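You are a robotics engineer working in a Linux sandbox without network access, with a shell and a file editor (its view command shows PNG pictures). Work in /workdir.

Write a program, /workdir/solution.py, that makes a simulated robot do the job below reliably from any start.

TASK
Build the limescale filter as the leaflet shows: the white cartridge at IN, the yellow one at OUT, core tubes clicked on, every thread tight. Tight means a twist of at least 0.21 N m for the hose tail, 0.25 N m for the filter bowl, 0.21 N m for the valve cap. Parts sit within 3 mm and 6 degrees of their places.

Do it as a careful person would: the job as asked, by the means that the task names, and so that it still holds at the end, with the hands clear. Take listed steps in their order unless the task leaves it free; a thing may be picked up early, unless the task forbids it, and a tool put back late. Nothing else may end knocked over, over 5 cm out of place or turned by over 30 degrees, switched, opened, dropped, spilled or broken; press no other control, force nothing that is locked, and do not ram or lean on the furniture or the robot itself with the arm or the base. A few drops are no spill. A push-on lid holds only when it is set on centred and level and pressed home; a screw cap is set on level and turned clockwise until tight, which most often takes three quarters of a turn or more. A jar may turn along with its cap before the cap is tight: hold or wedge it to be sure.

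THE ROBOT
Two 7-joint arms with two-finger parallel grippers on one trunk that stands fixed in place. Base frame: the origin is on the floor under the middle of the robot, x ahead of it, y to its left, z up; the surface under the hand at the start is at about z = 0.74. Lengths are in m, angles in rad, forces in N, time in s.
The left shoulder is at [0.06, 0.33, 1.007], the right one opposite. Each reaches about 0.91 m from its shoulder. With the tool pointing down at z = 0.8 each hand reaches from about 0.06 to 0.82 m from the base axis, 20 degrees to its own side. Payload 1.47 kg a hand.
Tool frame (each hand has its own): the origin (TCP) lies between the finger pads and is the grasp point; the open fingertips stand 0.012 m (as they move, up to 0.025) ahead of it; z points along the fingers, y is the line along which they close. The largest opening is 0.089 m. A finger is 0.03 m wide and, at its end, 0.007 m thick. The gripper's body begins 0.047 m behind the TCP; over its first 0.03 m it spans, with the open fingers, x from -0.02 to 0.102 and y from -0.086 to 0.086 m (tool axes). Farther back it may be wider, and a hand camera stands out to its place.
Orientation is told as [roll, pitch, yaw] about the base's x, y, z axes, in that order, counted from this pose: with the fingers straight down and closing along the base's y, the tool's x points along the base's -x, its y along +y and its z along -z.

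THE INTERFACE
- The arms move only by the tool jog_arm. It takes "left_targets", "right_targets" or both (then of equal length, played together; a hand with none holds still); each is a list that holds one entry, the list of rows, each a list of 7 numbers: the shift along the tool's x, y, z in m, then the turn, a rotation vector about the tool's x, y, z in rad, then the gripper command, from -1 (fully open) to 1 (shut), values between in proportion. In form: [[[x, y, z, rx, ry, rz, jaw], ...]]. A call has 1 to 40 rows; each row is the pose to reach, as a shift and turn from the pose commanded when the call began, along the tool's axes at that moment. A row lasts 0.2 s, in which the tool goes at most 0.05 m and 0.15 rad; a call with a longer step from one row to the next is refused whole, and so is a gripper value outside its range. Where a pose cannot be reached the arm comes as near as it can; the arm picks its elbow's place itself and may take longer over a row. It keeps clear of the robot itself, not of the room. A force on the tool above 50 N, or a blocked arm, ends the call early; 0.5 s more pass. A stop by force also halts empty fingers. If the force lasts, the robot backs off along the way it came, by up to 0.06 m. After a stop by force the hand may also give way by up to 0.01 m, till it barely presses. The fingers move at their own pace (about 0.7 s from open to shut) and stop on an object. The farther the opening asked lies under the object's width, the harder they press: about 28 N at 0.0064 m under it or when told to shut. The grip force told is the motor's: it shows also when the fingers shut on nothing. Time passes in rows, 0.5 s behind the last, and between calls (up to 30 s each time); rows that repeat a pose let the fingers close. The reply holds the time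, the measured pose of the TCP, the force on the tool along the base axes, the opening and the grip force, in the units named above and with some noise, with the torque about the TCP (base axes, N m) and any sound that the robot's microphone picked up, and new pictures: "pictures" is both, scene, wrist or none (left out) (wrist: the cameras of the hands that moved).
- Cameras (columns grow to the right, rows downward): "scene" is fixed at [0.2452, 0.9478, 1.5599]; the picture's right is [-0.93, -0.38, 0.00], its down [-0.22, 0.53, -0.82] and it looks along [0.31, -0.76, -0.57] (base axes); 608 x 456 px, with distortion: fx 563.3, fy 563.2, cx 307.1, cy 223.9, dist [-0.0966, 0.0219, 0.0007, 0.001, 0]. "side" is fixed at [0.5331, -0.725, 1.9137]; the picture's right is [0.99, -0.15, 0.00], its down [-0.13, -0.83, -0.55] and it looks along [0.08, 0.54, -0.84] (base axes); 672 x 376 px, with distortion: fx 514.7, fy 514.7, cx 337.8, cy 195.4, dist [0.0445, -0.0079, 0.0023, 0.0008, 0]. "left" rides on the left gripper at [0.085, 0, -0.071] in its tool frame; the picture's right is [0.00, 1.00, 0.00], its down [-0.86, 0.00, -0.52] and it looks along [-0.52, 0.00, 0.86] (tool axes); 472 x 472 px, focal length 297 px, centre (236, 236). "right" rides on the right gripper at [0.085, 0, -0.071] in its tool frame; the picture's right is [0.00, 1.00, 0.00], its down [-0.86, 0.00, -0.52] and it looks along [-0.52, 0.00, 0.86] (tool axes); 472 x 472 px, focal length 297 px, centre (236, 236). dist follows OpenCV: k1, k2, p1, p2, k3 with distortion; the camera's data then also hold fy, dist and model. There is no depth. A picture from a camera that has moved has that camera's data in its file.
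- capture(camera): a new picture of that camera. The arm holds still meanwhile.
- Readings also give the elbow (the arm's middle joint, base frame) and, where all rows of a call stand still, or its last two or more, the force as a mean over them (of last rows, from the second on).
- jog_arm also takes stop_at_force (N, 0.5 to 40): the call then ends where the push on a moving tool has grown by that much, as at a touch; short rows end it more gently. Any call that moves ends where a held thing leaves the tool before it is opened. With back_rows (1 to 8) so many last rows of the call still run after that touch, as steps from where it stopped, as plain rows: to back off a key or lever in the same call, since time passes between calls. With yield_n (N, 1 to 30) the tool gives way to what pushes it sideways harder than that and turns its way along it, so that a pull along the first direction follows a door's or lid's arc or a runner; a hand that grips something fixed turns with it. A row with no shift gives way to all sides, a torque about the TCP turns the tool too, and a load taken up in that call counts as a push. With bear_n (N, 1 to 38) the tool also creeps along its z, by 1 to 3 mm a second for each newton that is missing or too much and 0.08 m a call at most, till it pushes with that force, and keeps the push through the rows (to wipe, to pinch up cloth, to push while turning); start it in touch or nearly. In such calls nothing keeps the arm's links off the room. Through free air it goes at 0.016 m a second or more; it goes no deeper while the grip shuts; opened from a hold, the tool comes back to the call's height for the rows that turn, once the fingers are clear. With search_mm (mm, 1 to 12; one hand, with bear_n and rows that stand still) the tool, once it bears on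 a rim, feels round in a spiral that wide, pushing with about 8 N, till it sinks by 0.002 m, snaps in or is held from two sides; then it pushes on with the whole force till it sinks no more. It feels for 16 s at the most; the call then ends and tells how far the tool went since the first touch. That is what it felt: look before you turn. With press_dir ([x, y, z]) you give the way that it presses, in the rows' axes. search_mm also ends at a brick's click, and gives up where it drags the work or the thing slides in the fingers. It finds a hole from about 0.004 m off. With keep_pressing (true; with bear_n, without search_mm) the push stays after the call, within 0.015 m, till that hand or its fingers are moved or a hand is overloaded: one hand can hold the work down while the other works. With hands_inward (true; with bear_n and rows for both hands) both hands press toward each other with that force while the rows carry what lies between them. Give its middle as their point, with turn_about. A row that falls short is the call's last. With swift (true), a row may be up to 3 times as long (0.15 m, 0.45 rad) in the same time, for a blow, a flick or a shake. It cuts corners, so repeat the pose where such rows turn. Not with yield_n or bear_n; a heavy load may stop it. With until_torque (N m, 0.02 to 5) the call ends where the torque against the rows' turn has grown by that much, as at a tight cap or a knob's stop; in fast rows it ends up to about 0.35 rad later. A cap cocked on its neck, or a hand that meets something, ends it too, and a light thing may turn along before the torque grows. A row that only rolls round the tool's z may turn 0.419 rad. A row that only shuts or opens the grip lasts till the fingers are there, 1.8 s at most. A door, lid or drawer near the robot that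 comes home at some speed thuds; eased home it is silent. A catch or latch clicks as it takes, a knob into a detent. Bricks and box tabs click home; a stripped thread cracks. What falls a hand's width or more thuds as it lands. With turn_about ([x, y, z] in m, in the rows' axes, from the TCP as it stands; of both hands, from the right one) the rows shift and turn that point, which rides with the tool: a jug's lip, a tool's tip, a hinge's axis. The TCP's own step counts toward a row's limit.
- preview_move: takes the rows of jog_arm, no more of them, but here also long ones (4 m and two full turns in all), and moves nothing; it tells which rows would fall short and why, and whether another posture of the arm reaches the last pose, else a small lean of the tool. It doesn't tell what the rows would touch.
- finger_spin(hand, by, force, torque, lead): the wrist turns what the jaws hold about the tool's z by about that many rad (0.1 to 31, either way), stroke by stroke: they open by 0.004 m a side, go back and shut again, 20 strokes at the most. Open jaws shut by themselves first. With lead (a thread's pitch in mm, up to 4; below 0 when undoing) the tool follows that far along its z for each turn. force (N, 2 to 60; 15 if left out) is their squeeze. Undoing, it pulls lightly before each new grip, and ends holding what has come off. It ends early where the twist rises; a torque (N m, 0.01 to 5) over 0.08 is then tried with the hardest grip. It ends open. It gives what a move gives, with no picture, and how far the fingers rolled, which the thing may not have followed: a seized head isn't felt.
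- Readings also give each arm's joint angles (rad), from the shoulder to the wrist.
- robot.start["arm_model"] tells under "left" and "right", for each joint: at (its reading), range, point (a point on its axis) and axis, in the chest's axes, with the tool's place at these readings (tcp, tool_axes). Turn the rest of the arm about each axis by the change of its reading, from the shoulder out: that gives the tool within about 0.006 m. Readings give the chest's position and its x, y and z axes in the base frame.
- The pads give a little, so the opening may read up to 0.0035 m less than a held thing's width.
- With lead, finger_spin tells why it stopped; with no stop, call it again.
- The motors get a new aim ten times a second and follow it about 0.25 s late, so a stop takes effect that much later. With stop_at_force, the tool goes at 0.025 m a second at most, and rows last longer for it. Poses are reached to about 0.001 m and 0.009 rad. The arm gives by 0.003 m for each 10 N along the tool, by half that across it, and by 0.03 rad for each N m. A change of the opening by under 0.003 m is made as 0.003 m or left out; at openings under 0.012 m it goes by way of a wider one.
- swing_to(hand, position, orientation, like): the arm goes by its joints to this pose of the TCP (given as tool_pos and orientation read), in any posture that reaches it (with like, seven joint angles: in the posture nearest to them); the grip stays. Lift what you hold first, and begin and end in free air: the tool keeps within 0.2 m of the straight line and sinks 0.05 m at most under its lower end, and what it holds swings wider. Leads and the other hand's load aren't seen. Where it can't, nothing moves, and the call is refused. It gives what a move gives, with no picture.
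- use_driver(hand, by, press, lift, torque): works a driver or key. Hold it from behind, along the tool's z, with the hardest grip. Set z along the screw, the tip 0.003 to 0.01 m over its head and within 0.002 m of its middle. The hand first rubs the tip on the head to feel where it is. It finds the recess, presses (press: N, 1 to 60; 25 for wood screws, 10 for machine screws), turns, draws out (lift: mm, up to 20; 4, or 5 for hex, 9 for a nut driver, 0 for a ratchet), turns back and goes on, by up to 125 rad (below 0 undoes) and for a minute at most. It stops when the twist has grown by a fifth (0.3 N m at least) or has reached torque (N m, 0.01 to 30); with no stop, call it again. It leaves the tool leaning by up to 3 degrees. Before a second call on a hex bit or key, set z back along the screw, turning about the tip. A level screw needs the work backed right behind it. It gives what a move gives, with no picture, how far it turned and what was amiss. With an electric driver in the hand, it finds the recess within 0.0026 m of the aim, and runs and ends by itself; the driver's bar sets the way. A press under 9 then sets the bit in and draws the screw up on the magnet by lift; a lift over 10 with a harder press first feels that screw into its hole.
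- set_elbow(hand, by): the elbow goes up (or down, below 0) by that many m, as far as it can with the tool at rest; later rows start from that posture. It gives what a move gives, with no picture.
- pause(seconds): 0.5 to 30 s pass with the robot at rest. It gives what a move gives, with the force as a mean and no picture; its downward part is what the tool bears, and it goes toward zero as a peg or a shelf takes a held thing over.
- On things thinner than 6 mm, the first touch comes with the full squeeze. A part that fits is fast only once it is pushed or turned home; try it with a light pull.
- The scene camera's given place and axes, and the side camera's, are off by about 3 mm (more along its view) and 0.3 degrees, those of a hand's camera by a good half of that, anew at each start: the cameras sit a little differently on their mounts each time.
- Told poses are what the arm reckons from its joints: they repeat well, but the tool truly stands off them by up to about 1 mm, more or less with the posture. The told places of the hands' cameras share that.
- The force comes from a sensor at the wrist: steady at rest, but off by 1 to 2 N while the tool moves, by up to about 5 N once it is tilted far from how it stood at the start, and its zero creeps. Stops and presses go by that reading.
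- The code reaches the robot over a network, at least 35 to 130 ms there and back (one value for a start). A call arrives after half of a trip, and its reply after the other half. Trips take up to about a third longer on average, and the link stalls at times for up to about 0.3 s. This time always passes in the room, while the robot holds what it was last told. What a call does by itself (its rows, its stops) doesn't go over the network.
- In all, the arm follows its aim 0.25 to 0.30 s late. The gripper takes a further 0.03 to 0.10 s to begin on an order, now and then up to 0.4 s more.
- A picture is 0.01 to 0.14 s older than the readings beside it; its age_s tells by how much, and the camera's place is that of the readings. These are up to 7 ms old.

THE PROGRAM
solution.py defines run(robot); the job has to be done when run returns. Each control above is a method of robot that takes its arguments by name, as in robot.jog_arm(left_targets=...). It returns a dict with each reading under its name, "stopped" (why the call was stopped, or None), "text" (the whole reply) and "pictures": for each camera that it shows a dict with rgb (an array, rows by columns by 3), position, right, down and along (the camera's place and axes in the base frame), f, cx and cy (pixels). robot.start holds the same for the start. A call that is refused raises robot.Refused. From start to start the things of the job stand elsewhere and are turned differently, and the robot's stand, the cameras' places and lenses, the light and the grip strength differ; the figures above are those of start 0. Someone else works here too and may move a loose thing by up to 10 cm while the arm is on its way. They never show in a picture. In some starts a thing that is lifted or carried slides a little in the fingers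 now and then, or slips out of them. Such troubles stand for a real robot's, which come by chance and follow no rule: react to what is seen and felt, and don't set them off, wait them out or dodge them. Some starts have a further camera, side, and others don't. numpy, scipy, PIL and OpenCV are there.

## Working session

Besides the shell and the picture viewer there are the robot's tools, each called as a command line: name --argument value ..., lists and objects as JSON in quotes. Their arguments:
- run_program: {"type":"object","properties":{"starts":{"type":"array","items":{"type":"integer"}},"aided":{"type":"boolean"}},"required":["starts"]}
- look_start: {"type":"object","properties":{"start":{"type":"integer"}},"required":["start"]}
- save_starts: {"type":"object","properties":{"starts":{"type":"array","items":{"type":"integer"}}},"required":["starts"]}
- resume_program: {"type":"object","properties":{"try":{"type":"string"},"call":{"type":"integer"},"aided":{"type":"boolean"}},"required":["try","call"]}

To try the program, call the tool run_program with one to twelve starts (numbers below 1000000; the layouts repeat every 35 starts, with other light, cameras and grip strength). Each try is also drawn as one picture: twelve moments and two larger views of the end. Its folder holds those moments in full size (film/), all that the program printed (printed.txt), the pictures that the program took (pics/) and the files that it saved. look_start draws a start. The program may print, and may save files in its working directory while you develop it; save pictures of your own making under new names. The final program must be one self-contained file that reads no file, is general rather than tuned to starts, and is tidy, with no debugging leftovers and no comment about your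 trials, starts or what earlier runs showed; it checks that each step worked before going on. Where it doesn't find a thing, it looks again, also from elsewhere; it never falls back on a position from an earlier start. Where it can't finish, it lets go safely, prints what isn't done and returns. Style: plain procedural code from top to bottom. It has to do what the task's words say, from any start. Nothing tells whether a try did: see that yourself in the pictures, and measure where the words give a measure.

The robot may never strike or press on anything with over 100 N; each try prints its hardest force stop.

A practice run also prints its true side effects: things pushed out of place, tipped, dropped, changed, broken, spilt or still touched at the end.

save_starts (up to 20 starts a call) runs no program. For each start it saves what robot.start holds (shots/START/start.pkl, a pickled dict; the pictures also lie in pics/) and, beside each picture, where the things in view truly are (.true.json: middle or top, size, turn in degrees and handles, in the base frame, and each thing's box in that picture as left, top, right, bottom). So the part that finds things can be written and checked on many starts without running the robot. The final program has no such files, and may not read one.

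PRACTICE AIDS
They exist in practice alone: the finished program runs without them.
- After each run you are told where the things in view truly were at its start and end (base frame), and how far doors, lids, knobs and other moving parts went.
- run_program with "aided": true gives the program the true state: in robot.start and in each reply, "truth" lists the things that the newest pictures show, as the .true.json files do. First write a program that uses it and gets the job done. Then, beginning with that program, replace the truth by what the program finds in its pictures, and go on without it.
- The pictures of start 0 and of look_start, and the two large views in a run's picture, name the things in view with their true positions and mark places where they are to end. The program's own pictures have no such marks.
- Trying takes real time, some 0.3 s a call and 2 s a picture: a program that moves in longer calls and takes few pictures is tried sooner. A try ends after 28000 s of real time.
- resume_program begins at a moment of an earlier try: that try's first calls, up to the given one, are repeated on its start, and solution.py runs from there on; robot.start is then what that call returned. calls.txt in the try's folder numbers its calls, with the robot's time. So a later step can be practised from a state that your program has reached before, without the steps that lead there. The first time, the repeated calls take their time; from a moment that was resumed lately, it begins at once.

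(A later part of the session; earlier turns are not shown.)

```bash
cd /workdir && cat src/c_move.py
```

```text
# ---------------------------------------------------------------- moving the arms


def command(name, **arguments):
    try:
        now.reply = getattr(now.robot, name)(**arguments)
    except now.robot.Refused as refusal:
        raise Trouble(f'{name} was refused: {refusal}') from refusal
    now.clicked |= 'snap' in now.reply['text']
    return now.reply


def reading(hand, name):
    return np.array(now.reply[f'{hand}_{name}'], float)


def pose(hand):
    """The TCP's place and the tool's axes."""
    orientation = Rotation.from_euler('xyz', reading(hand, 'orientation'))
    return reading(hand, 'tool_pos'), orientation.as_matrix() @ FINGERS_DOWN


def shoulder(hand):
    return np.array([0.06, 0.33 * SIDE[hand], 1.007])


def bearing(hand, point):
    """The direction from the shoulder to the point, seen from above."""
    offset = point - shoulder(hand)
    return np.arctan2(offset[..., 1], offset[..., 0])


def tool_axes(yaw, lean=(0, 0)):
    """The tool with its fingers down, turned by yaw and then leant about a level axis."""
    return turn([*lean, 0]) @ turn(yaw * UP) @ FINGERS_DOWN


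def yaw_and_lean(axes):
    lean = unit(np.cross(axes[:, 2], UP)) * tilt_of(-axes[:, 2])
    level = turn(-lean) @ axes @ FINGERS_DOWN
    return np.arctan2(level[1, 0], level[0, 0]), lean[:2]


def winding(hand, point, yaw):
    """How far the last joint is wound from its stop, where the camera faces the shoulder."""
    return (SIDE[hand] * (yaw - bearing(hand, point))) % (2 * np.pi)


def wound(hand, point, amount):
    """The upright tool at this point with its last joint wound by that much."""
    return np.array(point, float), tool_axes(bearing(hand, np.array(point)) + SIDE[hand] * amount)


def wrist(hand, points, axes):
    """Where the forearm ends when the TCP is at these points."""
    flange = points - 0.247 * axes[:, 2]
    back = (shoulder(hand) - flange) * [1, 1, 0]
    return flange + 0.076 * unit(back - (back @ axes[:, 2])[..., None] * axes[:, 2])


def spare_reach(hand, points, axes=FINGERS_DOWN):
    return 0.649 - np.linalg.norm(wrist(hand, points, axes) - shoulder(hand), axis=-1)


def wrist_bend(hand, points, axes):
    """How far the fingers point inward of the forearm's line, from 1 down to 0, where the wrist may flip over."""
    arm = wrist(hand, points, axes) - shoulder(hand)
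    span, upper, lower = np.linalg.norm(arm, axis=-1), 0.298, 0.351
    slope = np.arcsin(-arm[..., 2] / span) - 0.22
    slope += np.arccos(np.clip((lower ** 2 + span ** 2 - upper ** 2) / (2 * lower * span), -1, 1))
    return -np.sin(slope) * (unit(arm * [1, 1, 0]) @ axes[:, 2]) - np.cos(slope) * axes[2, 2]


def rows_for(hand, poses):
    """The poses as shifts and turns from the tool's present pose, with the gripper's command."""
    (point, axes), rows, last = pose(hand), [], np.zeros(3)
    jaw = np.clip(1 - 2 * now.opening[hand] / WIDEST, -1, 1)
    for to_point, to_axes in poses:
        rotation = Rotation.from_matrix(axes.T @ to_axes).as_rotvec()
        last = min(rotation, rotation - 2 * np.pi * unit(rotation), key=lambda option: np.linalg.norm(option - last))
        rows.append(np.hstack([axes.T @ (to_point - point), last, jaw]).tolist())
    return rows


def jog(rows, **options):
    """Plays each hand's rows; tells whether the call was stopped early."""
    stopped = command('jog_arm', **{f'{hand}_targets': [rows[hand]] for hand in rows}, **options)['stopped']
    if stopped and 'left the tool' in stopped:
        raise Trouble('the part slipped out of the fingers')
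    return bool(stopped)


def between(start, goal, step=0.04, angle=0.125):
    """Poses on the straight line to the goal, a row apart."""
    rotation = Rotation.from_matrix(goal[1] @ start[1].T).as_rotvec()
    count = int(max(np.linalg.norm(goal[0] - start[0]) / step, np.linalg.norm(rotation) / angle)) + 1
    return [(start[0] + share * (goal[0] - start[0]), turn(share * rotation) @ start[1])
            for share in np.arange(1, count + 1) / count]


def follow(paths):
    """Takes each hand along its poses through free air."""
    for first in range(0, max(map(len, paths.values())), 22):
        last = min(first + 22, max(map(len, paths.values())))
        pieces = {hand: [path[min(row, len(path) - 1)] for row in range(first, last)] for hand, path in paths.items()}
        if jog({hand: rows_for(hand, piece) for hand, piece in pieces.items()}):
            raise ArmTrouble(f'the arm was stopped: {now.reply["stopped"]}')
        for hand, piece in pieces.items():
            if np.abs(rows_for(hand, piece[-1:])[0][:6] / np.repeat([0.006, 0.04], 3)).max() > 1:
                raise ArmTrouble(f'the {hand} hand did not get where it was sent')


def shift(hand, offset, step=0.04):
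    point, axes = pose(hand)
    follow({hand: between((point, axes), (point + offset, axes), step)})


def nudge(hand, error, tolerance):
    """Shifts the hand until the offset that error() gives is small on the level."""
    trace = [mm(error())]  #D
    for gain in 1, 0.7, 0.6, 0.5:
        if np.linalg.norm(error() * [1, 1, 0.3]) > tolerance:
            shift(hand, gain * error())
            trace.append(mm(error()))  #D
    log('   nudge', *trace) if len(trace) > 3 else None  #D


def feel(hand, offset, force):
    """Moves slowly by the offset; tells whether something stopped the hand."""
    point, axes = pose(hand)
    step = max(0.003, np.linalg.norm(offset) / 20)
    return jog({hand: rows_for(hand, between((point, axes), (point + offset, axes), step))}, stop_at_force=force)


def stay(hand, rows, **options):
    return jog({hand: rows_for(hand, [pose(hand)] * rows)}, **options)


def set_opening(hand, opening):
    """Moves the fingers; returns the gap that they come to."""
    now.opening[hand] = min(opening, WIDEST)
    stay(hand, 2)
    return float(reading(hand, 'finger_gap'))


def look(hand):
    picture = now.robot.capture(camera=hand)['pictures'][hand]
    return make_view(hand, picture, *pose(hand), float(reading(hand, 'finger_gap')))


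# ---------------------------------------------------------------- keeping clear


def skin(*sections):
    """Points on a solid through these rectangles (x from, to, y from, to, z), too close for a tube to pass between."""
    def spaced(start, end):
        return np.linspace(start, end, int(np.abs(np.subtract(end, start)).max() / 0.0126) + 2)

    layers = []
    for x0, x1, y0, y1, z in np.vstack([sections[0], *(spaced(*pair)[1:] for pair in zip(sections, sections[1:]))]):
        layer = box(spaced(x0, x1), spaced(y0, y1), [z])
        layers.append(layer[np.isin(layer[:, 0], (x0, x1)) | np.isin(layer[:, 1], (y0, y1))] if layers else layer)
    return np.vstack(layers)


@cache
def hand_points(gap):
    """Points all over the hand in the tool frame and the room that each needs under it; the fingertips come first."""
    tip, pad = tip_length(max(gap - 0.016, 0.018)), gap / 2
    tips = np.vstack([box([-0.0145, 0, 0.0145], [pad, pad + 0.007], [tip]),
                      box([-0.009, 0.009], [pad + 0.014], [tip - 0.010])])
    finger = skin(*[(-0.0145, 0.0145, pad, outer, z) for outer, z in (
        (pad + 0.007, tip - 0.011), (pad + 0.014, tip - 0.022), (pad + 0.021, tip - 0.038), (pad + 0.031, -0.04),
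        (max(pad + 0.042, 0.062), -0.06))])
    body = skin(*[(-half, half, -0.053, 0.053, z)
                  for half, z in ((0.022, -0.047), (0.031, -0.1), (0.0375, -0.125), (0.0375, -0.15))])
    motor = skin((-0.058, -0.03, -0.025, 0.025, -0.075), (-0.058, -0.03, -0.025, 0.025, -0.115))
    camera = skin((0.072, 0.104, -0.016, 0.016, -0.06), (0.072, 0.106, -0.016, 0.016, -0.085),
                  (0.03, 0.106, -0.016, 0.016, -0.095))
    flange = [np.column_stack([0.042 * spokes(22), np.full(22, z)]) for z in np.linspace(-0.175, -0.3, 11)]
    points = np.vstack([tips, tips * [1, -1, 1], finger, finger * [1, -1, 1], body, motor, camera, *flange])
    return points, np.where(np.arange(len(points)) < 2 * len(tips), 0.0012, 0.005)


def seated(kind, socket, head=None):
    """The part as it sits when it is fitted."""
    spot = spot_of(socket, now.head if head is None else head)
    return new_part(kind, spot + (FITTING[kind].seat + LENGTH[kind] / 2) * UP)


def surroundings(but=None):
    """The solids of the head and of all parts except one."""
    parts = [part for part in now.loose if part is not but] + [seated(*step) for step in now.fitted]
    return head_solids(now.head) + solids_of(parts)


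def height_map(but=None):
    """How high things rise over each cell of the grid."""
    heights = (now.floor + now.clutter).astype(np.float32)
    for solid in surroundings(but):
        top = np.zeros(GRID, np.float32)
        fill_grid(top, solid, float(solid[:, 2].max()))
        heights = np.maximum(heights, top)
    return heights


def clearance(heights, hand, points, axes, gap, load=None):
    """For each height map and the tool at each point: the least height of hand, wrist and load over what is below."""
    local, room = hand_points(round(gap, 3))
    if load is not None:
        local, room = np.vstack([local, load]), np.append(room, np.zeros(len(load)))
    joint = wrist(hand, points, axes)[..., None, :]
    forearm = joint + unit(shoulder(hand) - joint) * np.linspace(-0.03, 0.12, 6)[:, None]
    body = np.concatenate([points[..., None, :] + local @ axes.T - room[:, None] * UP,
                           *(forearm + offset for offset in box([-0.025, 0.025], [-0.025, 0.025], [-0.045]))], axis=-2)
    return (body[..., 2] - heights[(..., *cells_of(body))]).min(axis=-1)


def way(hand, start, goal):
    """Poses up, across and down to the goal, no higher than needed, without winding the wrist past its stop."""
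    (yaw, lean), (goal_yaw, goal_lean) = yaw_and_lean(start[1]), yaw_and_lean(goal[1])
    amount = winding(hand, start[0], yaw)
    amount += 2 * np.pi * np.round((reading(hand, 'joint angles')[6] + np.pi - amount) / (2 * np.pi))
    yaw, goal_yaw = (bearing(hand, point) + SIDE[hand] * value
                     for point, value in ((start[0], amount), (goal[0], winding(hand, goal[0], goal_yaw))))
    count = int(max(np.linalg.norm(goal[0] - start[0]) / 0.038,
                    np.hypot(goal_yaw - yaw, np.linalg.norm(goal_lean - lean)) / 0.115)) + 1
    poses = [(start[0] + share * (goal[0] - start[0]),
              tool_axes(yaw + share * (goal_yaw - yaw), lean + share * (goal_lean - lean)))
             for share in np.linspace(0, 1, 4 * count + 1)]
    heights = cv2.dilate(height_map(), disc(0.012))
    load = None if now.held[hand] is None else rims(now.held[hand]).reshape(-1, 3)
    gaps = float(reading(hand, 'finger_gap')), now.opening[hand] if load is None else 0.02
    needed = np.array([point[2] + max(0, 0.012 - min(clearance(heights, hand, point, axes, gap, load) for gap in gaps))
                       for point, axes in poses])
    if np.linalg.norm((goal[0] - start[0])[:2]) > 0.04:  # parts may have been moved, and a load may slide
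        highest = [point[2] + 3 * spare_reach(hand, point, axes) - 0.005 for point, axes in poses]
        needed = np.maximum(needed, np.minimum(highest, 0.865 if load is None else needed + 0.015))
    needed = ndimage.maximum_filter1d(needed, 9, mode='nearest')[::4]
    needed = np.minimum(np.maximum.accumulate(needed), np.maximum.accumulate(needed[::-1])[::-1])
    corners = [start] + [(np.append(point[:2], z), axes) for (point, axes), z in zip(poses[::4], needed)] + [goal]
    return [step for before, after in zip(corners, corners[1:]) for step in between(before, after, 0.045, 0.14)
            if np.abs(after[0] - before[0]).max() + np.abs(after[1] - before[1]).max() > 1e-4] or [goal]


def aloft(hand, heading):
    """A high pose in this direction from the shoulder, at which the upper arm leans a little forward."""
    return wound(hand, shoulder(hand) + 0.55 * direction(heading, np.pi / 2), 1.0)


def swing(hand, heading):
    """Swings the arm by its joints to its natural posture, high up in this direction; with a load it may refuse."""
    point, axes = aloft(hand, heading)
    before = reading(hand, 'joint angles')  #D
    with suppress(Trouble):
        command('swing_to', hand=hand, position=point.tolist(), orientation=[0.0, 0.0, float(yaw_and_lean(axes)[0])],
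                like=[-SIDE[hand] * float(heading), 0.3, 0, 1.6, 0, 1.25, 1.0 - np.pi])
    log('   swing', hand, before.round(2), reading(hand, 'joint angles').round(2), extra(now.reply))  #D


def lift(hand, height):
    """Raises the hand to this height, as far as the arm will go."""
    point, axes = pose(hand)
    if point[2] < height - 0.01:
        jog({hand: rows_for(hand, between((point, axes), (np.append(point[:2], height), axes), 0.025))})


def straighten(hand):
    """Frees the arm from any posture."""
    for _ in range(3):
        lift(hand, 0.97)
    swing(hand, bearing(hand, pose(hand)[0]))


def mend_posture(hand):
    """Undoes a flipped wrist, and raises an elbow that is askew before it winds the shoulder up by half a turn."""
    _, lean, twist, _, roll, bend, _ = reading(hand, 'joint angles')
    if bend < 0 and abs(roll) > np.pi / 2:
        straighten(hand)
    elif lean < 0.2 and 0.65 < abs(twist) < 1.7:
        before = reading(hand, 'joint angles')  #D
        command('set_elbow', hand=hand, by=0.1)
        log('   elbow', hand, before.round(2), reading(hand, 'joint angles').round(2))  #D


def park(hand, unwind=False):
    """Takes the hand to its side, where its arm can swing back to a natural posture."""
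    heading = 0.35 * SIDE[hand]
    if np.linalg.norm(pose(hand)[0] - aloft(hand, heading)[0]) > 0.02:
        mend_posture(hand)
        follow({hand: way(hand, pose(hand), aloft(hand, heading))})
    if unwind or abs(reading(hand, 'joint angles')[2]) > 1.5:
        swing(hand, heading)


def limber_up(hand):
    """Gives the arm a posture from which it can go anywhere."""
    if abs(reading(hand, 'joint angles')[2]) >= 1.7 and not now.held[hand]:
        park(hand)
    mend_posture(hand)


def make_way_for(hand):
    park('left' if hand == 'right' else 'right')
    limber_up(hand)


def travel(hand, goal):
    make_way_for(hand)
    follow({hand: way(hand, pose(hand), goal)})


def preview(hand, goals):
    """What the arm says to the usual way to the first pose, and from there to the others."""
    path = way(hand, pose(hand), goals[0])
    poses = path[::-(len(path) // 14 + 1)][::-1] + goals[1:]
    try:
        return now.robot.preview_move(**{f'{hand}_targets': [rows_for(hand, poses)]})['text']
    except now.robot.Refused:
        return 'it would fall short'


def reachable(hand, goals):
    """Whether the arm gets to these poses, if need be after unwinding its shoulder."""
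    make_way_for(hand)
    answer = preview(hand, goals)
    if 'joint 1' in answer and abs(reading(hand, 'joint angles')[2]) > 0.4 and not now.held[hand]:
        park(hand, unwind=True)
        answer = preview(hand, goals)
    return 'fall short' not in answer
```

```bash
cd /workdir && cat src/d_plan.py src/e_look.py
```

```text
# ---------------------------------------------------------------- choosing grips and places


def grip_width(kind):
    return 0.0108 if kind == 'gasket' else 2 * FITTING[kind].grip[0]


def open_width(kind):
    return grip_width(kind) + (0.012 if kind == 'gasket' else 0.016)


def up_in_tool(slant):
    """A direction in the tool frame that slants from the fingers' line toward the camera."""
    return np.array([np.sin(slant), 0, -np.cos(slant)])


def ways_down(part):
    """How a part held like this (tool frame) can be set down, the best first.

    Each is a merit, the tool's slant, and how far the hand then stays above the part's lowest point.
    """
    slant = np.arctan2(part.axis[0], -part.axis[2])
    local, room = hand_points(round(open_width(part.kind), 3))
    options = [(3 - 4 * left, slant - np.sign(slant) * left)
               for left in np.arange(0, min(FITTING[part.kind].rights_itself, abs(slant)) + 1e-6, 0.07)]
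    options.append((0, slant - np.copysign(np.pi / 2, slant)))
    return [(merit - 0.3 * abs(lean), lean,
             (local @ up_in_tool(lean) - room).min() - (rims(part) @ up_in_tool(lean)).min())
            for merit, lean in options if -1.06 < -lean < 1.06]


def way_down(held):
    """The tool's slant at which the held part is best set down, and whether the part then stands."""
    _, lean, _ = max(ways_down(held), key=lambda option: option[0] + 1000 * min(option[2], 0))
    return lean, up_in_tool(lean) @ held.axis > 0.7


def straight_hold(kind):
    """The part in the tool frame when it is held upright in the usual way; a gasket is held by its wall."""
    middle = tip_length(grip_width(kind)) + FITTING[kind].tips - LENGTH[kind] / 2
    return new_part(kind, [0, 0.0226 * (kind == 'gasket'), middle], -UP)


@cache
def holds(kind, straight):
    """Ways to hold a part, by its slant in the fingers: its axis, its middles (tool frame) and their merits."""
    tip, usual = tip_length(grip_width(kind)), straight_hold(kind).middle
    if kind == 'gasket':
        return [(-UP, np.array([usual, usual * [1, -1, 1]]), np.full(2, 3.0))]
    if straight:
        return [(-UP, usual[None], np.array([3.0]))]
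    _, low, high = FITTING[kind].grip
    middles, found = box(np.arange(-40, 41), [0], np.arange(-50, 40)) / 1000 + [0, 0, tip], []
    for slant in np.radians(np.arange(-172.5, 180.1, 7.5)):
        axis = up_in_tool(slant)
        spine = middles[:, None] + (np.linspace(low, high, 31)[:, None] - LENGTH[kind] / 2) * axis
        on_pad = (np.abs(spine[..., 0]) < 0.0135) & (spine[..., 2] < tip - 0.001) & (spine[..., 2] > tip - 0.033)
        contact = on_pad.mean(axis=1) * (high - low)
        centred = new_part(kind, [0, 0, 0], axis)
        merits = np.full(len(middles), -np.inf)
        for merit, lean, room in ways_down(centred):
            merits = np.maximum(merits, np.where(room - middles @ up_in_tool(lean) > 0.0005, merit, -np.inf))
        depth = np.minimum(tip - spine[..., 2], 0.0145 - np.abs(spine[..., 0])).max(axis=1)
        merits += 1.5 * ramp(contact / min(high - low, 0.022), 0, 0.8) + ramp(depth, 0, 0.007)
        merits -= 8 * np.linalg.norm(middles - [0, 0, tip - 0.012], axis=1)
        good = (contact > min(0.2 * (high - low), 0.007)) & (middles[:, 2] + rims(centred)[..., 2].min() > -0.03)
        good &= np.isfinite(merits)
        if good.any():
            order = np.flatnonzero(good)[np.argsort(-merits[good])]
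            found.append((axis, middles[order], merits[order]))
    return found


def ease_of(hand, points, axes, gap, maps, rise):
    """How well the hand does at these points for room, reach and its wrist: 0 at best, minus infinity if not at all."""
    clear = clearance(maps, hand, points, axes, gap) > 0
    reach = np.minimum(spare_reach(hand, points, axes), spare_reach(hand, points + rise * UP, axes))
    amount = np.abs(winding(hand, points, yaw_and_lean(axes)[0]) - np.pi)
    possible, crowding = clear[0] & (reach > 0.001) & (amount < 2.55), (~clear).sum(axis=0)
    return np.where(possible, -0.4 * crowding - ramp(reach, 0.03, 0) - 0.6 * ramp(amount, 2.0, 2.6)
                    - ramp(reach, 0.3, 0.45) - 2 * ramp(wrist_bend(hand, points, axes), 0.6, 0.1), -np.inf)


def clearance_maps(but=None):
    """Height maps widened by the least margin, and by more comfortable ones."""
    heights = height_map(but)
    return np.array([cv2.dilate(heights, disc(margin)) for margin in (0.002, 0.006, 0.012, 0.02)])


def approach(part, axes):
    """The offset from a grip to where the fingers are clear above the part, square to their closing line."""
    heading = unit(UP - axes[2, 1] * axes[:, 1])
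    return heading * (np.ptp(rims(part) @ heading) * 0.65 + 0.025)


def grips(part, hands, straight):
    """Ways for these hands to take the part, the best first: merit, hand, pose, and the part in the tool frame."""
    maps, gap, found = clearance_maps(part) - 0.001 * (part.kind == 'gasket'), open_width(part.kind), []
    tips = hand_points(round(gap, 3))[0][:16]
    closings = spokes(32) @ across(part.axis)
    for (axis, middles, merits), closing in product(holds(part.kind, straight), closings[np.abs(closings[:, 2]) < 0.6]):
        axes = (np.column_stack([part.axis, closing, np.cross(part.axis, closing)])
                @ np.array([axis, [0, 1, 0], np.cross(axis, [0, 1, 0])]))
        lean = tilt_of(-axes[:, 2])
        if lean > 1.06:
            continue
        points = part.middle - middles @ axes.T
        ends = points[:, None] + tips @ axes.T
        free = np.flatnonzero((ends[..., 2] - maps[0][cells_of(ends)]).min(axis=1) > 0.0012)
        chosen = free[np.unique(np.geomspace(1, len(free), 10).astype(int)) - 1] if len(free) else free
        for hand in hands if len(chosen) else ():
            back = approach(part, axes)
            merit = merits[chosen] + ease_of(hand, points[chosen], axes, gap, maps, back[2] + 0.025)
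            for share in 0.3, 0.6, 1:
                merit[clearance(maps[0], hand, points[chosen] + share * back, axes, gap) < 0] = -np.inf
            best = merit.argmax()
            sight = np.linspace(part.middle, points[chosen[best]] + back + axes @ CAMERA, 16)[2:]
            hidden = (sight[:, 2] < maps[0][cells_of(sight)]).any()
            drawback = 0.5 * lean + 2 * abs(closing[2]) + 1.5 * hidden
            drawback += 2 * closing[0] ** 2 * (part.kind == 'gasket')  # along its sticks, the fingers rest on both
            if np.isfinite(merit[best]):
                found.append((merit[best] - drawback, hand, (points[chosen[best]], axes),
                              new_part(part.kind, middles[chosen[best]], axis)))
    return sorted(found, key=lambda grip: -grip[0])


def hands_for(kind, socket, head):
    """The hands that reach the socket with this part from straight above."""
    return [hand for hand in SIDE if reach_to(hand, kind, socket, head) > 0.001]


def reach_to(hand, kind, socket, head):
    fitting = FITTING[kind]
    return spare_reach(hand, spot_of(socket, head) + (max(fitting.gates[0], 0.82) + fitting.tips + 0.044) * UP)


def places(hand, users):
    """Where and how the held part can be set down on the bare table for one of the users, the best first."""
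    held, maps = now.held[hand], clearance_maps()
    lean, standing = way_down(held)
    up = up_in_tool(lean)
    room = ndimage.distance_transform_edt((now.bare > 0) & (maps[0] < TABLE + 0.001)) * CELL
    room = room[::8, ::8] - (RADIUS[held.kind] if standing else np.hypot(RADIUS[held.kind], LENGTH[held.kind] / 2))
    spots = CORNER + 8 * CELL * np.argwhere(room > 0.012)
    spots = np.column_stack([spots, np.full(len(spots), TABLE + held.middle @ up - (rims(held) @ up).min())])
    above = spots + 0.12 * UP
    merits = (2 * ramp(room[room > 0.012], 0.01, 0.055) - 2 * ramp(spots[:, 0], 0.40, 0.32)
              + ramp(now.inland[cells_of(spots)], 0.04, 0.14)
              + 0.5 * (np.minimum(*[spare_reach(user, above) for user in SIDE]) > 0.02)
              + 5 * (np.max([spare_reach(user, above) for user in users], axis=0) > 0.02)
              - np.linalg.norm(spots - pose(hand)[0], axis=1))
    found = []
    for yaw in np.arange(16) * np.pi / 8:
        axes = tool_axes(yaw) @ turn([0, lean, 0])
        points = spots - axes @ held.middle
        merit = merits + ease_of(hand, points + 0.003 * UP, axes, open_width(held.kind), maps, 0.06)
        if not standing:  # across the arm's line and at a new spot it is likeliest to be stood up next time
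            merit -= 1.5 * np.abs(unit(spots - shoulder(hand)) @ axes @ held.axis)
            merit -= ramp(np.linalg.norm((spots - pose(hand)[0])[:, :2], axis=1), 0.1, 0.05)
        found += [(merit[best], (points[best], axes)) for best in np.argsort(-merit)[:2] if np.isfinite(merit[best])]
    return [goal for _, goal in sorted(found, key=lambda place: -place[0])]


def descent(held, socket, axes):
    """The poses by which a hand, turned like this, brings the part that it holds down on the socket.

    A gasket's free side is dipped behind the neck first and drawn against it; then the held side swings down.
    """
    _, _, radius, _, rim = SOCKET[socket]
    if held.kind != 'gasket':
        point, fitting = seated(held.kind, socket).middle - axes @ held.middle, FITTING[held.kind]
        return [(point + (fitting.gates[0] + 0.012 - fitting.seat) * UP, axes), (point, axes)]
    level = turn(np.cross(axes @ held.axis, UP)) @ axes
    free = unit(level @ (held.middle * [1, 1, 0]) * [1, 1, 0])
    edge, poses = foot_of(held) + BORES['gasket'][0] * free @ level, []
    for tilt, out, depth in (0.22, 0.007, -0.008), (0.22, 0.007, 0.004), (0.22, -0.0025, 0.004), (0.11, -0.0025, 0.004):
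        axes = turn(tilt * np.cross(UP, free)) @ level
        poses.append((spot_of(socket, now.head) + (radius + out) * free + (rim - depth) * UP - axes @ edge, axes))
    return poses


def hover(hand, held, socket):
    """Takes the hand over the socket, turned so that it can go down there; returns how it is turned.

    As far as the arm's reach allows, it stays higher by as much as the part may have slid in the fingers.
    """
    maps, gap, found = clearance_maps(), grip_width(held.kind) + 0.01, []
    for yaw in np.arange(32) * np.pi / 16:
        first, *_, last = descent(held, socket, tool_axes(yaw))
        merit = min(ease_of(hand, first[0], first[1], gap, maps, 0.007),
                    ease_of(hand, last[0] + (0.006 if held.kind == 'gasket' else 0.001) * UP, last[1], gap, maps, 0))
        roll = abs(winding(hand, first[0], yaw) - np.pi - reading(hand, 'joint angles')[6])
        found += [(merit - 0.05 * roll, yaw)] * bool(np.isfinite(merit))
    for _, yaw in sorted(found, reverse=True)[:8]:
        (point, axes), *lower = descent(held, socket, tool_axes(yaw))
        point = point + np.clip(2 * spare_reach(hand, point, axes) - 0.02, 0, LENGTH[held.kind] / 7) * UP
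        if reachable(hand, [(point, axes), *lower]):
            travel(hand, (point, axes))
            return tool_axes(yaw)
    raise Trouble(f'the {hand} hand has no way to the {socket}')


# ---------------------------------------------------------------- knowing where things are


def sweep(amount):
    """Pictures of the whole table by both hands at once, wound by about that much; no sweep is quite like the last."""
    views, offset = [], 0.03 * (now.sweeps % 3)
    now.sweeps += 1
    for x, y in (0.45, 0.125), (0.45, 0.365), (0.68, 0.365), (0.66, 0.125):
        for hand in SIDE:
            limber_up(hand)
        goals = {hand: wound(hand, [x - offset, 0.05 + SIDE[hand] * y, 1.0], amount + 12 * offset) for hand in SIDE}
        follow({hand: way(hand, pose(hand), goals[hand]) for hand in SIDE})
        views += [look(hand) for hand in SIDE]
    return views


def views_around(hand, place, height):
    """Pictures of the place from three sides."""
    offset = place[:2] - shoulder(hand)[:2]
    spot = np.append(shoulder(hand)[:2] + offset * min(1, 0.675 / np.linalg.norm(offset)), height)
    views = []
    for amount in (0.4, 1.9, 3.4)[::1 if reading(hand, 'joint angles')[6] < -1 else -1]:
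        if reachable(hand, [wound(hand, spot, amount)]):
            travel(hand, wound(hand, spot, amount))
            views.append(look(hand))
    return views


def nearest_hand(place):
    return min(SIDE, key=lambda hand: np.linalg.norm(place[:2] - shoulder(hand)[:2]))


def find_head():
    """Finds the head and fits each hand's camera on it; returns the pictures taken."""
    now.opening = dict.fromkeys(SIDE, WIDEST)
    views = sweep(LOOKING_OUT)
    head = search_head(views)
    if head is None:
        raise Trouble('the head is not in view')
    for hand in SIDE:
        views += views_around(hand, head, 0.93 if not now.fitted else 0.96)
        hide(views, solids_of(seated(*step, head) for step in now.fitted if step[0] != 'gasket'))
        head, share = fit_mount(head, [view for view in views if view.hand == hand])
        log('mount', hand, head.round(4), round(share, 2), (now.mount_error[hand] * 1000).round(1), 'sag', mm(now.sag))  #D
        if share < 0.4:
            raise Trouble('the head is not where it seemed to be')
    now.head, now.head_known = head, True
    return views


def missing_kinds():
    """The parts that are neither fitted, nor held, nor known to stand anywhere."""
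    kinds = [kind for kind, socket in STEPS if (kind, socket) not in now.fitted]
    for part in now.loose + [held for held in now.held.values() if held]:
        kinds.remove(part.kind)
    return kinds


def confirm(part, fallen):
    """Corrects the part's pose from close pictures; tells whether they show it."""
    views = views_around(nearest_hand(part.middle), part.middle, 0.95)
    hide(views, surroundings(part))
    guesses = [resting_pose(part.kind, part.middle, views, 16)]
    if fallen:
        hide(views, look_alikes(part.kind) + surroundings(part)[len(head_solids(now.head)):])
        guesses.append(fallen_pose(part.kind, part.middle, views))
    seen, merit = max(((seen, merit - doubt(seen)) for seen, merit in guesses), key=lambda guess: guess[1])
    log('   confirm', describe(part), '->', describe(seen), round(merit, 2), len(views))  #D
    if merit > 0.7:
        part.middle, part.axis = seen.middle, seen.axis
    return merit > 0.7


def add_parts(views, least, fallen):
    """Adds the missing parts that the pictures show; a doubtful one is first looked at from close by."""
    refuted = []
    for _ in range(4):
        known = now.loose + now.phantoms + refuted + [seated(*step) for step in now.fitted]
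        found = search_parts(missing_kinds(), views, known, least, fallen)
        now.loose += found
        log('found', ' '.join(describe(part) for part in found), 'missing', missing_kinds())  #D
        doubted = [part for part in found if not part.sure and not confirm(part, fallen)]
        now.loose = [part for part in now.loose if not any(part is other for other in doubted)]
        refuted += doubted
        if not doubted:
            return


def drop_moved(views):
    """Forgets the parts that the pictures no longer show in their places."""
    for part in now.loose:
        hide(views, look_alikes(part.kind) + surroundings(part)[len(head_solids(now.head)):])
        near = views_of(part, views, 3)
        seen, merit = sharpen(part, near)
        if len(near) > 1 and (merit < 0.6 or np.linalg.norm(seen.middle - part.middle) > 0.004):
            log('   moved', describe(part), describe(seen), round(merit, 2), len(near))  #D
            now.loose = [other for other in now.loose if other is not part]


def survey():
    """Finds the head, the parts and the free table."""
    now.loose, now.first_views = [], []
    views = find_head()
    map_ground(views[:8], [])
    add_parts(views, least=0.55, fallen=False)
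    map_ground(views[:8], surroundings())
    hide(views, surroundings())
    now.first_views = [] if missing_kinds() else views


def find_missing():
    """Looks for lost parts: around the place where one was last seen, then all over the table."""
    views, place, now.lost_at = [], now.lost_at, None
    if missing_kinds() and place is not None:
        views = views_around(nearest_hand(place), place, 0.97)
        drop_moved(views)
        add_parts(views, least=0.75, fallen=True)
    for amount, least in (LOOKING_OUT, 0.75), (LOOKING_BACK, 0.55):
        if missing_kinds():
            views += sweep(amount)
            drop_moved(views)
            add_parts(views, least, fallen=True)
    if missing_kinds():
        now.first_views = []


def lose(part):
    """Marks the part as one that has to be looked for."""
    now.loose = [other for other in now.loose if other is not part]
    now.lost_at = part.middle


def forget(part, why):
    lose(part)
    raise Trouble(f'the {part.kind} {why}')


def check_neighbours(view, place, but=None):
    """Makes sure that the parts near the place still are where they were."""
    for part in now.loose:
        if part is not but and np.linalg.norm((part.middle - place)[:2]) < 0.13:
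            hide([view], surroundings(part))
            value, share = likeness(scan([part], [view], 6)[0], [view])
            log('   near', part.kind, round(value, 2), round(share, 2)) if value < 0.35 and share > 0.5 else None  #D
            if share > 0.7 and value < 0.12:
                forget(part, 'has been moved')
    hide([view], [])


def see_again(part, view):
    """Corrects the part's pose from a close picture; tells whether it has hardly changed."""
    distance = np.linalg.norm(part.middle - view.eye)
    others = surroundings(part)[2:]
    hide([view], [solid for solid in others if np.linalg.norm(solid.mean(axis=0) - view.eye) < distance])
    if likeness(part, [view])[1] < 0.2:
        log('   hidden', describe(part))  #D
        return True
    starts = [new_part(part.kind, part.middle + [x, y, 0], part.axis) for x, y in 0.004 * spokes(6)]
    seen, merit = max((sharpen(start, [view]) for start in [part, scan([part], [view], 10)[0], *starts]),
                      key=lambda guess: guess[1])
    log('   again', describe(part), '->', describe(seen), round(merit, 2)); overlay(view, [part, seen])  #D
    if merit < 0.45:
        forget(part, 'is not where it was')
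    same = np.linalg.norm(seen.middle - part.middle) < 0.005 and seen.axis @ part.axis > 0.985
    part.middle, part.axis = seen.middle, seen.axis
    return same


def see_head(view, socket):
    """Corrects the head's place from a close picture, most exactly at this socket."""
    parts = now.loose + [seated(*step) for step in now.fitted if step[0] != 'gasket']
    hide([view], solids_of(parts) + (solids_of([held_part(view.hand)]) if now.held[view.hand] else []))
    head, share = fit_head(now.head, [view], 0.002, (5, 4, 3, 2, 1.5))
    if share < 0.55:
        moved, moved_share = fit_head(now.head, [view], 0.006, (16, 12, 8, 6, 4, 3, 2, 1.5))
        if moved_share > share + 0.1:
            head, share = moved, moved_share
    before = now.head  #D
    if share < 0.25:
        now.head_known = False
        log('   head share', share); overlay(view, [], head)  #D
        raise Trouble('the head is not where it was')
    now.head = fit_head(head, [view], 0.001, (2, 1.5), socket)[0]
    log('   head', round(share, 2), mm(spot_of(socket, head) - spot_of(socket, before)), mm(spot_of(socket, now.head) - spot_of(socket, head)), 'yaw %.4f' % now.head[2])  #D
    overlay(view, [held_part(view.hand)] if now.held[view.hand] else [], now.head)  #D


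def held_part(hand):
    """The part in the hand, in the base frame."""
    (point, axes), held = pose(hand), now.held[hand]
    return new_part(held.kind, point + axes @ held.middle, axes @ held.axis)


def hold_as(hand, part):
    point, axes = pose(hand)
    now.held[hand] = new_part(part.kind, (part.middle - point) @ axes, part.axis @ axes)


def see_gasket(view):
    """Corrects the held gasket's pose: the grip may shift it, and tilt it about the wall by which it is held."""
    view.free[:-22] = 1
    part, axes = held_part(view.hand), pose(view.hand)[1]
    lever = axes[:, 1] * now.held[view.hand].middle[1]
    starts = [new_part('gasket', part.middle + tilt @ lever - lever, tilt @ part.axis)
              for tilt in map(turn, np.linspace(-0.15, 0.15, 7)[:, None] * axes[:, 0])]
    seen, share = max((fit_part(start, [view], [0.0015, 0.001, 0.0007], [0.03, 0.02, 0.002], frame=axes)
                       for start in starts), key=lambda guess: guess[1] + likeness(guess[0], [view])[0])
    if share > 0.4:
        hold_as(view.hand, seen)
    log('   held', mm(now.held[view.hand].middle), mm((seen.middle - part.middle) @ axes), now.held[view.hand].axis.round(3), round(share, 2)); overlay(view, [seen])  #D


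def see_slide(view):
    """Follows the held part if it has slid or turned in the fingers; a long one may swing far out between the pads."""
    view.free[:-22] = 1
    part, (point, axes), guesses = held_part(view.hand), pose(view.hand), []
    pad = point + 0.012 * axes[:, 2]
    for slide, angle in product(np.arange(5) * 0.003, np.arange(-4, 5) * 0.22 if LENGTH[part.kind] > 0.06 else [0]):
        tilt, swung = turn(angle * axes[:, 1]), angle != 0
        start = new_part(part.kind, pad + tilt @ (part.middle - slide * UP - pad), tilt @ part.axis)
        seen, share = fit_part(start, [view], [0.003 if swung else 0.0002, 0.0005, 0.002],
                               [0.003, 0.06 if swung else 0.03, 0.003], frame=axes)
        guesses.append((share + likeness(seen, [view])[0] - (0.3 if swung else 0.1 * (slide > 0)), seen))
    _, seen = max(guesses, key=lambda guess: guess[0])
    log('   slide', mm((seen.middle - part.middle) @ axes), (seen.axis @ axes).round(3), round(_, 2))  #D
    if np.linalg.norm(seen.middle - part.middle) > 0.0025 or seen.axis @ part.axis < np.cos(0.05):
        hold_as(view.hand, seen)


def shows_seated(view, kind, socket):
    """Whether the picture shows the part in its seat."""
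    hide([view], head_solids(now.head)[2:] if kind == 'gasket' else [])
    part = seated(kind, socket)
    seen, share = fit_part(part, [view], [0.0005, 0.0005, 0.002], [0.005] * 3)
    log('   seated', kind, mm(seen.middle - part.middle), round(share, 2), np.round(likeness(seen, [view]), 2)); overlay(view, [seen])  #D
    return share + likeness(seen, [view])[0] > (1.27 if kind == 'gasket' else 0.7)
```

```bash
cd /workdir && sed -n 1,290p src/f_job.py
```

```text
# ---------------------------------------------------------------- taking and putting down


def upright(part):
    return tilt_of(part.axis) < 0.06


def best_grip(part, hands, straight):
    """The best grip that the arm can reach, or None."""
    options = grips(part, hands, straight)
    if part.kind in EITHER_WAY_UP and tilt_of(part.axis) > 0.7:
        part.axis = -part.axis
        options = sorted(options + grips(part, hands, straight), key=lambda grip: -grip[0])
    for blocked_point, blocked_axes in now.blocked:
        options = [grip for grip in options if np.linalg.norm(grip[2][0] - blocked_point) > 0.015
                   or np.abs(np.diag(grip[2][1].T @ blocked_axes)).min() < 0.92]
    if part is now.last_put:  # it is not to be laid down over and over
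        options = [grip for grip in options if way_down(grip[3])[1]][:5] + options
    for _, hand, (point, axes), held in options[:8]:
        if reachable(hand, [(point + approach(part, axes), axes), (point, axes)]):
            part.axis = axes @ held.axis
            log('grip', describe(part), hand, 'merit %.2f' % _, mm(point), np.round(np.hstack(yaw_and_lean(axes)), 2), mm(held.middle), held.axis.round(2))  #D
            return hand, (point, axes), held
    return None


def feel_floor(hand, part):
    """Brings the fingertips down on what a flat part lies on, which also tells its exact height."""
    before = pose(hand)[0]  #D
    tips = tip_length(now.opening[hand])
    if feel(hand, (foot_of(part)[2] - 0.002 + tips - pose(hand)[0][2]) * UP, 4):
        log('   floor', mm(pose(hand)[0] - before), mm(pose(hand)[0][2] - tips - foot_of(part)[2]), reading(hand, 'contact_force'))  #D
        part.middle[2] = pose(hand)[0][2] - tips + LENGTH[part.kind] / 2
    else:
        log('   no floor', mm(pose(hand)[0][2] - tips - foot_of(part)[2]), reading(hand, 'contact_force'))  #D
        shift(hand, (foot_of(part)[2] + tips - pose(hand)[0][2]) * UP)


def take(part, hands, straight):
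    """Takes the part with one of these hands; returns that hand, or None if none has a way."""
    for _ in range(3):
        grip = best_grip(part, hands, straight)
        if grip is None:
            return None
        hand, (point, axes), held = grip
        now.opening[hand] = open_width(part.kind)
        travel(hand, (point + approach(part, axes), axes))
        view = look(hand)
        check_neighbours(view, part.middle, part)
        if see_again(part, view):
            break
    else:
        forget(part, 'does not keep its place')
    change = np.cross(axes @ held.axis, part.axis)
    axes = axes if straight else turn(change * (1 if abs(part.axis[2]) > 0.7 else UP)) @ axes
    point, back = part.middle - axes @ held.middle, approach(part, axes)
    follow({hand: between(pose(hand), (point + back, axes))})
    if feel(hand, point - pose(hand)[0], 5) and np.linalg.norm(point - pose(hand)[0]) > 0.002:
        now.blocked.append((point, axes))
        shift(hand, back)
        forget(part, 'was met too early')
    nudge(hand, lambda: point - pose(hand)[0], 0.0007)
    if part.kind == 'gasket' and upright(part):
        feel_floor(hand, part)
    gap = set_opening(hand, 0)
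    log('   closed', gap, mm((pose(hand)[0] - point) @ axes))  #D
    if abs(gap + 0.001 - grip_width(part.kind)) > 0.004:
        set_opening(hand, open_width(part.kind))
        shift(hand, back)
        now.phantoms += [part] * (gap < 0.003)
        forget(part, 'was not between the fingers')
    now.loose, now.blocked = [other for other in now.loose if other is not part], []
    hold_as(hand, part)
    now.held[hand].middle[1] = held.middle[1]
    if part.kind == 'gasket':
        see_gasket(look(hand))
    shift(hand, back)
    return hand


def ease_off(hand):
    """Takes the push off after pressing."""
    stay(hand, 7, bear_n=1)


def release(hand, opening):
    now.held[hand] = None
    set_opening(hand, opening)


def put_down(hand, users):
    """Sets the held part on the bare table, upright if it can, in reach of one of the users."""
    goal = next(((point, axes) for point, axes in places(hand, users)[:8]
                 if reachable(hand, [(point + 0.02 * UP, axes), (point, axes)])), None)
    if goal is None:
        raise Trouble(f'there is no room for the {now.held[hand].kind}')
    log('put', mm(goal[0]), np.round(np.hstack(yaw_and_lean(goal[1])), 2))  #D
    travel(hand, (goal[0] + 0.02 * UP, goal[1]))
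    feel(hand, -0.035 * UP, 3)
    part, as_planned = held_part(hand), abs(pose(hand)[0][2] - goal[0][2]) < 0.007
    log('   touched', bool(now.reply['stopped']), mm(pose(hand)[0] - goal[0]))  #D
    release(hand, open_width(part.kind))
    part = resting(part.kind, *((foot_of(part), UP) if part.axis[2] > 0.7 else (part.middle, part.axis * [1, 1, 0])))
    now.loose, now.last_put = now.loose + [part], part
    shift(hand, approach(part, goal[1]))
    if not as_planned:
        forget(part, 'was not held as it seemed')
    see_again(part, look(hand))


def move_to_table(part, users):
    """Stands the part up on the bare table; a neighbour that is in the way goes there first."""
    neighbours = sorted(now.loose, key=lambda other: np.linalg.norm(other.middle - part.middle))
    for candidate in neighbours[:4]:
        hand = upright(candidate) and take(candidate, list(SIDE), True) or take(candidate, list(SIDE), False)
        if hand:
            return put_down(hand, users if candidate is part else list(SIDE))
    now.blocked = []
    forget(part, 'cannot be reached')


def fetch(kind, socket):
    """Gets a part of this kind straight into a hand that reaches the socket; returns that hand."""
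    users = hands_for(kind, socket, now.head)
    if not users:
        raise Trouble(f'the {socket} is out of reach')
    side = np.sign(spot_of(socket, now.head)[1] - now.head[1])
    for _ in range(6):
        parts = [part for part in now.loose if part.kind == kind]
        if not parts:
            raise Trouble(f'no {kind} was found')
        part = max(parts, key=lambda part: side * part.middle[1])
        hand = upright(part) and take(part, users, True)
        if hand:
            return hand
        move_to_table(part, users)
    raise Trouble(f'the {kind} could not be stood up')


# ---------------------------------------------------------------- getting ready


def stand_bowls_up():
    """A lying bowl rolls at the least touch of the mat; the one nearest to the table's edge comes first."""
    for _ in range(6):
        lying = [part for part in now.loose if part.kind == 'bowl' and not upright(part)]
        if not lying:
            return
        move_to_table(min(lying, key=lambda part: now.inland[cells_of(part.middle)]), list(SIDE))


def least_reach(head):
    return min(max(reach_to(hand, kind, socket, head) for hand in SIDE)
               for kind, socket in STEPS if (kind, socket) not in now.done)


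def in_the_way(offset):
    """The parts that the head would meet if it were shifted by this offset."""
    swept = np.zeros(GRID, np.uint8)
    fill_grid(swept, np.vstack([head_solids(now.head)[0], head_solids(now.head + offset)[0]]), 1)
    swept = cv2.dilate(swept, disc(0.006))
    return [part for part in now.loose if swept[cells_of(rims(part))].any()]


def head_grips():
    """Ways to take the head by a socket, the best first; the one in the middle pulls it straightest."""
    maps, found = clearance_maps(), []
    taken = [socket for kind, socket in now.fitted if kind not in ('valve', 'strainer')]
    bare = [socket for socket in SOCKET if socket not in taken]
    for hand, socket, amount, lean in product(SIDE, bare, np.arange(1, 12) * np.pi / 6, (0, 0.08, 0.16, 0.24)):
        spot = spot_of(socket, now.head) + (BLOCK + 0.003 + 0.0145 * lean) * UP
        axes = wound(hand, spot, amount)[1]
        axes = axes @ turn([0, lean * np.sign(axes[:, 0] @ (spot - shoulder(hand))), 0])
        point = spot - axes[:, 2] * tip_length(2 * SOCKET[socket][2])
        merit = ease_of(hand, point, axes, 2 * SOCKET[socket][2] + 0.014, maps, 0.05)
        if np.isfinite(merit):
            found.append((merit - 3 * lean - 50 * abs(SOCKET[socket][0]), hand, socket, (point, axes)))
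    return [grip[1:] for grip in sorted(found, key=lambda grip: -grip[0])]


def pull_head(offset):
    """Slides the head over the mat by one of its sockets."""
    grip = next(((hand, socket, (point, axes)) for hand, socket, (point, axes) in head_grips()[:12]
                 if reachable(hand, [(point + 0.04 * UP, axes), (point, axes)])), None)
    if grip is None:
        raise Trouble('the head is out of reach')
    hand, socket, (point, axes) = grip
    width, point = 2 * SOCKET[socket][2], point - spot_of(socket, now.head)
    now.opening[hand] = width + 0.014
    travel(hand, (spot_of(socket, now.head) + point + 0.04 * UP, axes))
    view = look(hand)
    check_neighbours(view, now.head)
    see_head(view, socket)
    shift(hand, spot_of(socket, now.head) + point + 0.025 * UP - pose(hand)[0])
    if not feel(hand, -0.025 * UP, 5) and abs(set_opening(hand, 0) + 0.001 - width) < 0.004:
        start = pose(hand)[0]
        feel(hand, offset, 12)
        log('pulled', hand, socket, np.round(np.hstack(yaw_and_lean(axes)), 2), mm(offset), mm(pose(hand)[0] - start), now.reply['stopped'], reading(hand, 'contact_force'))  #D
        now.head = now.head + (pose(hand)[0] - start) * [1, 1, 0]
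    set_opening(hand, width + 0.014)
    shift(hand, 0.05 * UP)
    see_head(look(hand), socket)


def bring_head_near():
    """Pulls the head a few centimetres nearer if a socket is beyond the straight reach of both hands."""
    origin = now.head * [1, 1, 0] - now.pulled
    for _ in range(5):
        log('   reach', mm(least_reach(now.head)), mm(now.pulled)) if least_reach(now.head) < 0.01 else None  #D
        if least_reach(now.head) > (0.001 if now.pulled.any() or now.fitted else 0.007):
            return
        goals = [origin + offset for offset in box(np.arange(-0.045, 0, 0.003), np.arange(-0.03, 0.031, 0.003), [0])
                 if np.linalg.norm(offset) < 0.046]
        offsets = sorted((goal - now.head * [1, 1, 0] for goal in goals),
                         key=lambda offset: 0.05 * np.linalg.norm(offset) - min(least_reach(now.head + offset), 0.011))
        offset = min(offsets[:12], key=lambda offset: len(in_the_way(offset)))
        if in_the_way(offset):
            move_to_table(in_the_way(offset)[0], list(SIDE))
        else:
            pull_head(offset)
            now.pulled = now.head * [1, 1, 0] - origin


# ---------------------------------------------------------------- fitting a part


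def foot_height(hand):
    return foot_of(held_part(hand))[2]


def off_by(hand, socket, height):
    """From the held part's foot to this height over the socket."""
    return spot_of(socket, now.head) + height * UP - foot_of(held_part(hand))


def is_in(hand, gate, stop):
    """Whether the held part is nearer to its stop than to the rim before it."""
    return foot_height(hand) < stop + min(0.55 * (gate - stop), 0.003)


def holds_fast(hand):
    """Gives the held part a light pull; tells whether it resists, as on a thread that has caught."""
    shift(hand, 0.004 * UP)
    stay(hand, 2)
    log('   pull', reading(hand, 'contact_force'))  #D
    if reading(hand, 'contact_force')[2] > -3.5:
        return False
    shift(hand, -0.004 * UP)
    return True


def enter(hand, socket, gate, stop):
    """Tries to get the held part past a rim: by sight, then by a steady push, then by feeling round."""
    nudge(hand, lambda: off_by(hand, socket, gate + 0.0035), 0.0003)
    for rows, search in (0, {}), (6, {}), (2, {'search_mm': 3}):
        if rows:
            stay(hand, rows, bear_n=8, **search)
            log('   search' if search else '   pushed', extra(now.reply)[:70], mm(off_by(hand, socket, stop)), reading(hand, 'contact_force'))  #D
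            ease_off(hand)
        before = off_by(hand, socket, gate)  #D
        offset = off_by(hand, socket, stop - 0.003)
        feel(hand, min(offset[2], -0.001) * UP if rows else offset, 4)
        log('   lower', 'gate', gate, mm(before), mm(off_by(hand, socket, stop)), bool(now.reply['stopped']), reading(hand, 'contact_force'), reading(hand, 'torque'))  #D
        if is_in(hand, gate, stop):
            now.head = now.head - off_by(hand, socket, stop) * [0.7, 0.7, 0] * bool(search)  # a search drags the head
            return


def line_up(hand, socket, in_the_open):
    """Looks where the socket is and, while it hangs in the open, how the part sits in the fingers."""
    view, kind = look(hand), now.held[hand].kind
    if in_the_open:
        see_gasket(view) if kind == 'gasket' else see_slide(view)
    if tilt_of(-now.held[hand].axis) > (0.3 if kind == 'gasket' else 0.06):
        raise Trouble(f'the {kind} has turned in the fingers')
    see_head(view, socket)


def lower_on(hand, kind, socket):
    """Lowers the held part past each rim in turn; after a miss it is drawn back and lined up anew."""
    gates = FITTING[kind].gates
    for gate, stop in zip(gates, [gate + 0.0065 for gate in gates[1:]] + [FITTING[kind].stop]):
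        misses = 0
        while not is_in(hand, gate, stop):
            if misses or foot_height(hand) < gate + 0.002:
                if holds_fast(hand):
                    return
                shift(hand, max(gate + 0.008 - foot_height(hand), 0.002) * UP)
            if misses == 3:
                raise Trouble(f'the {kind} does not go on at the {socket}')
```

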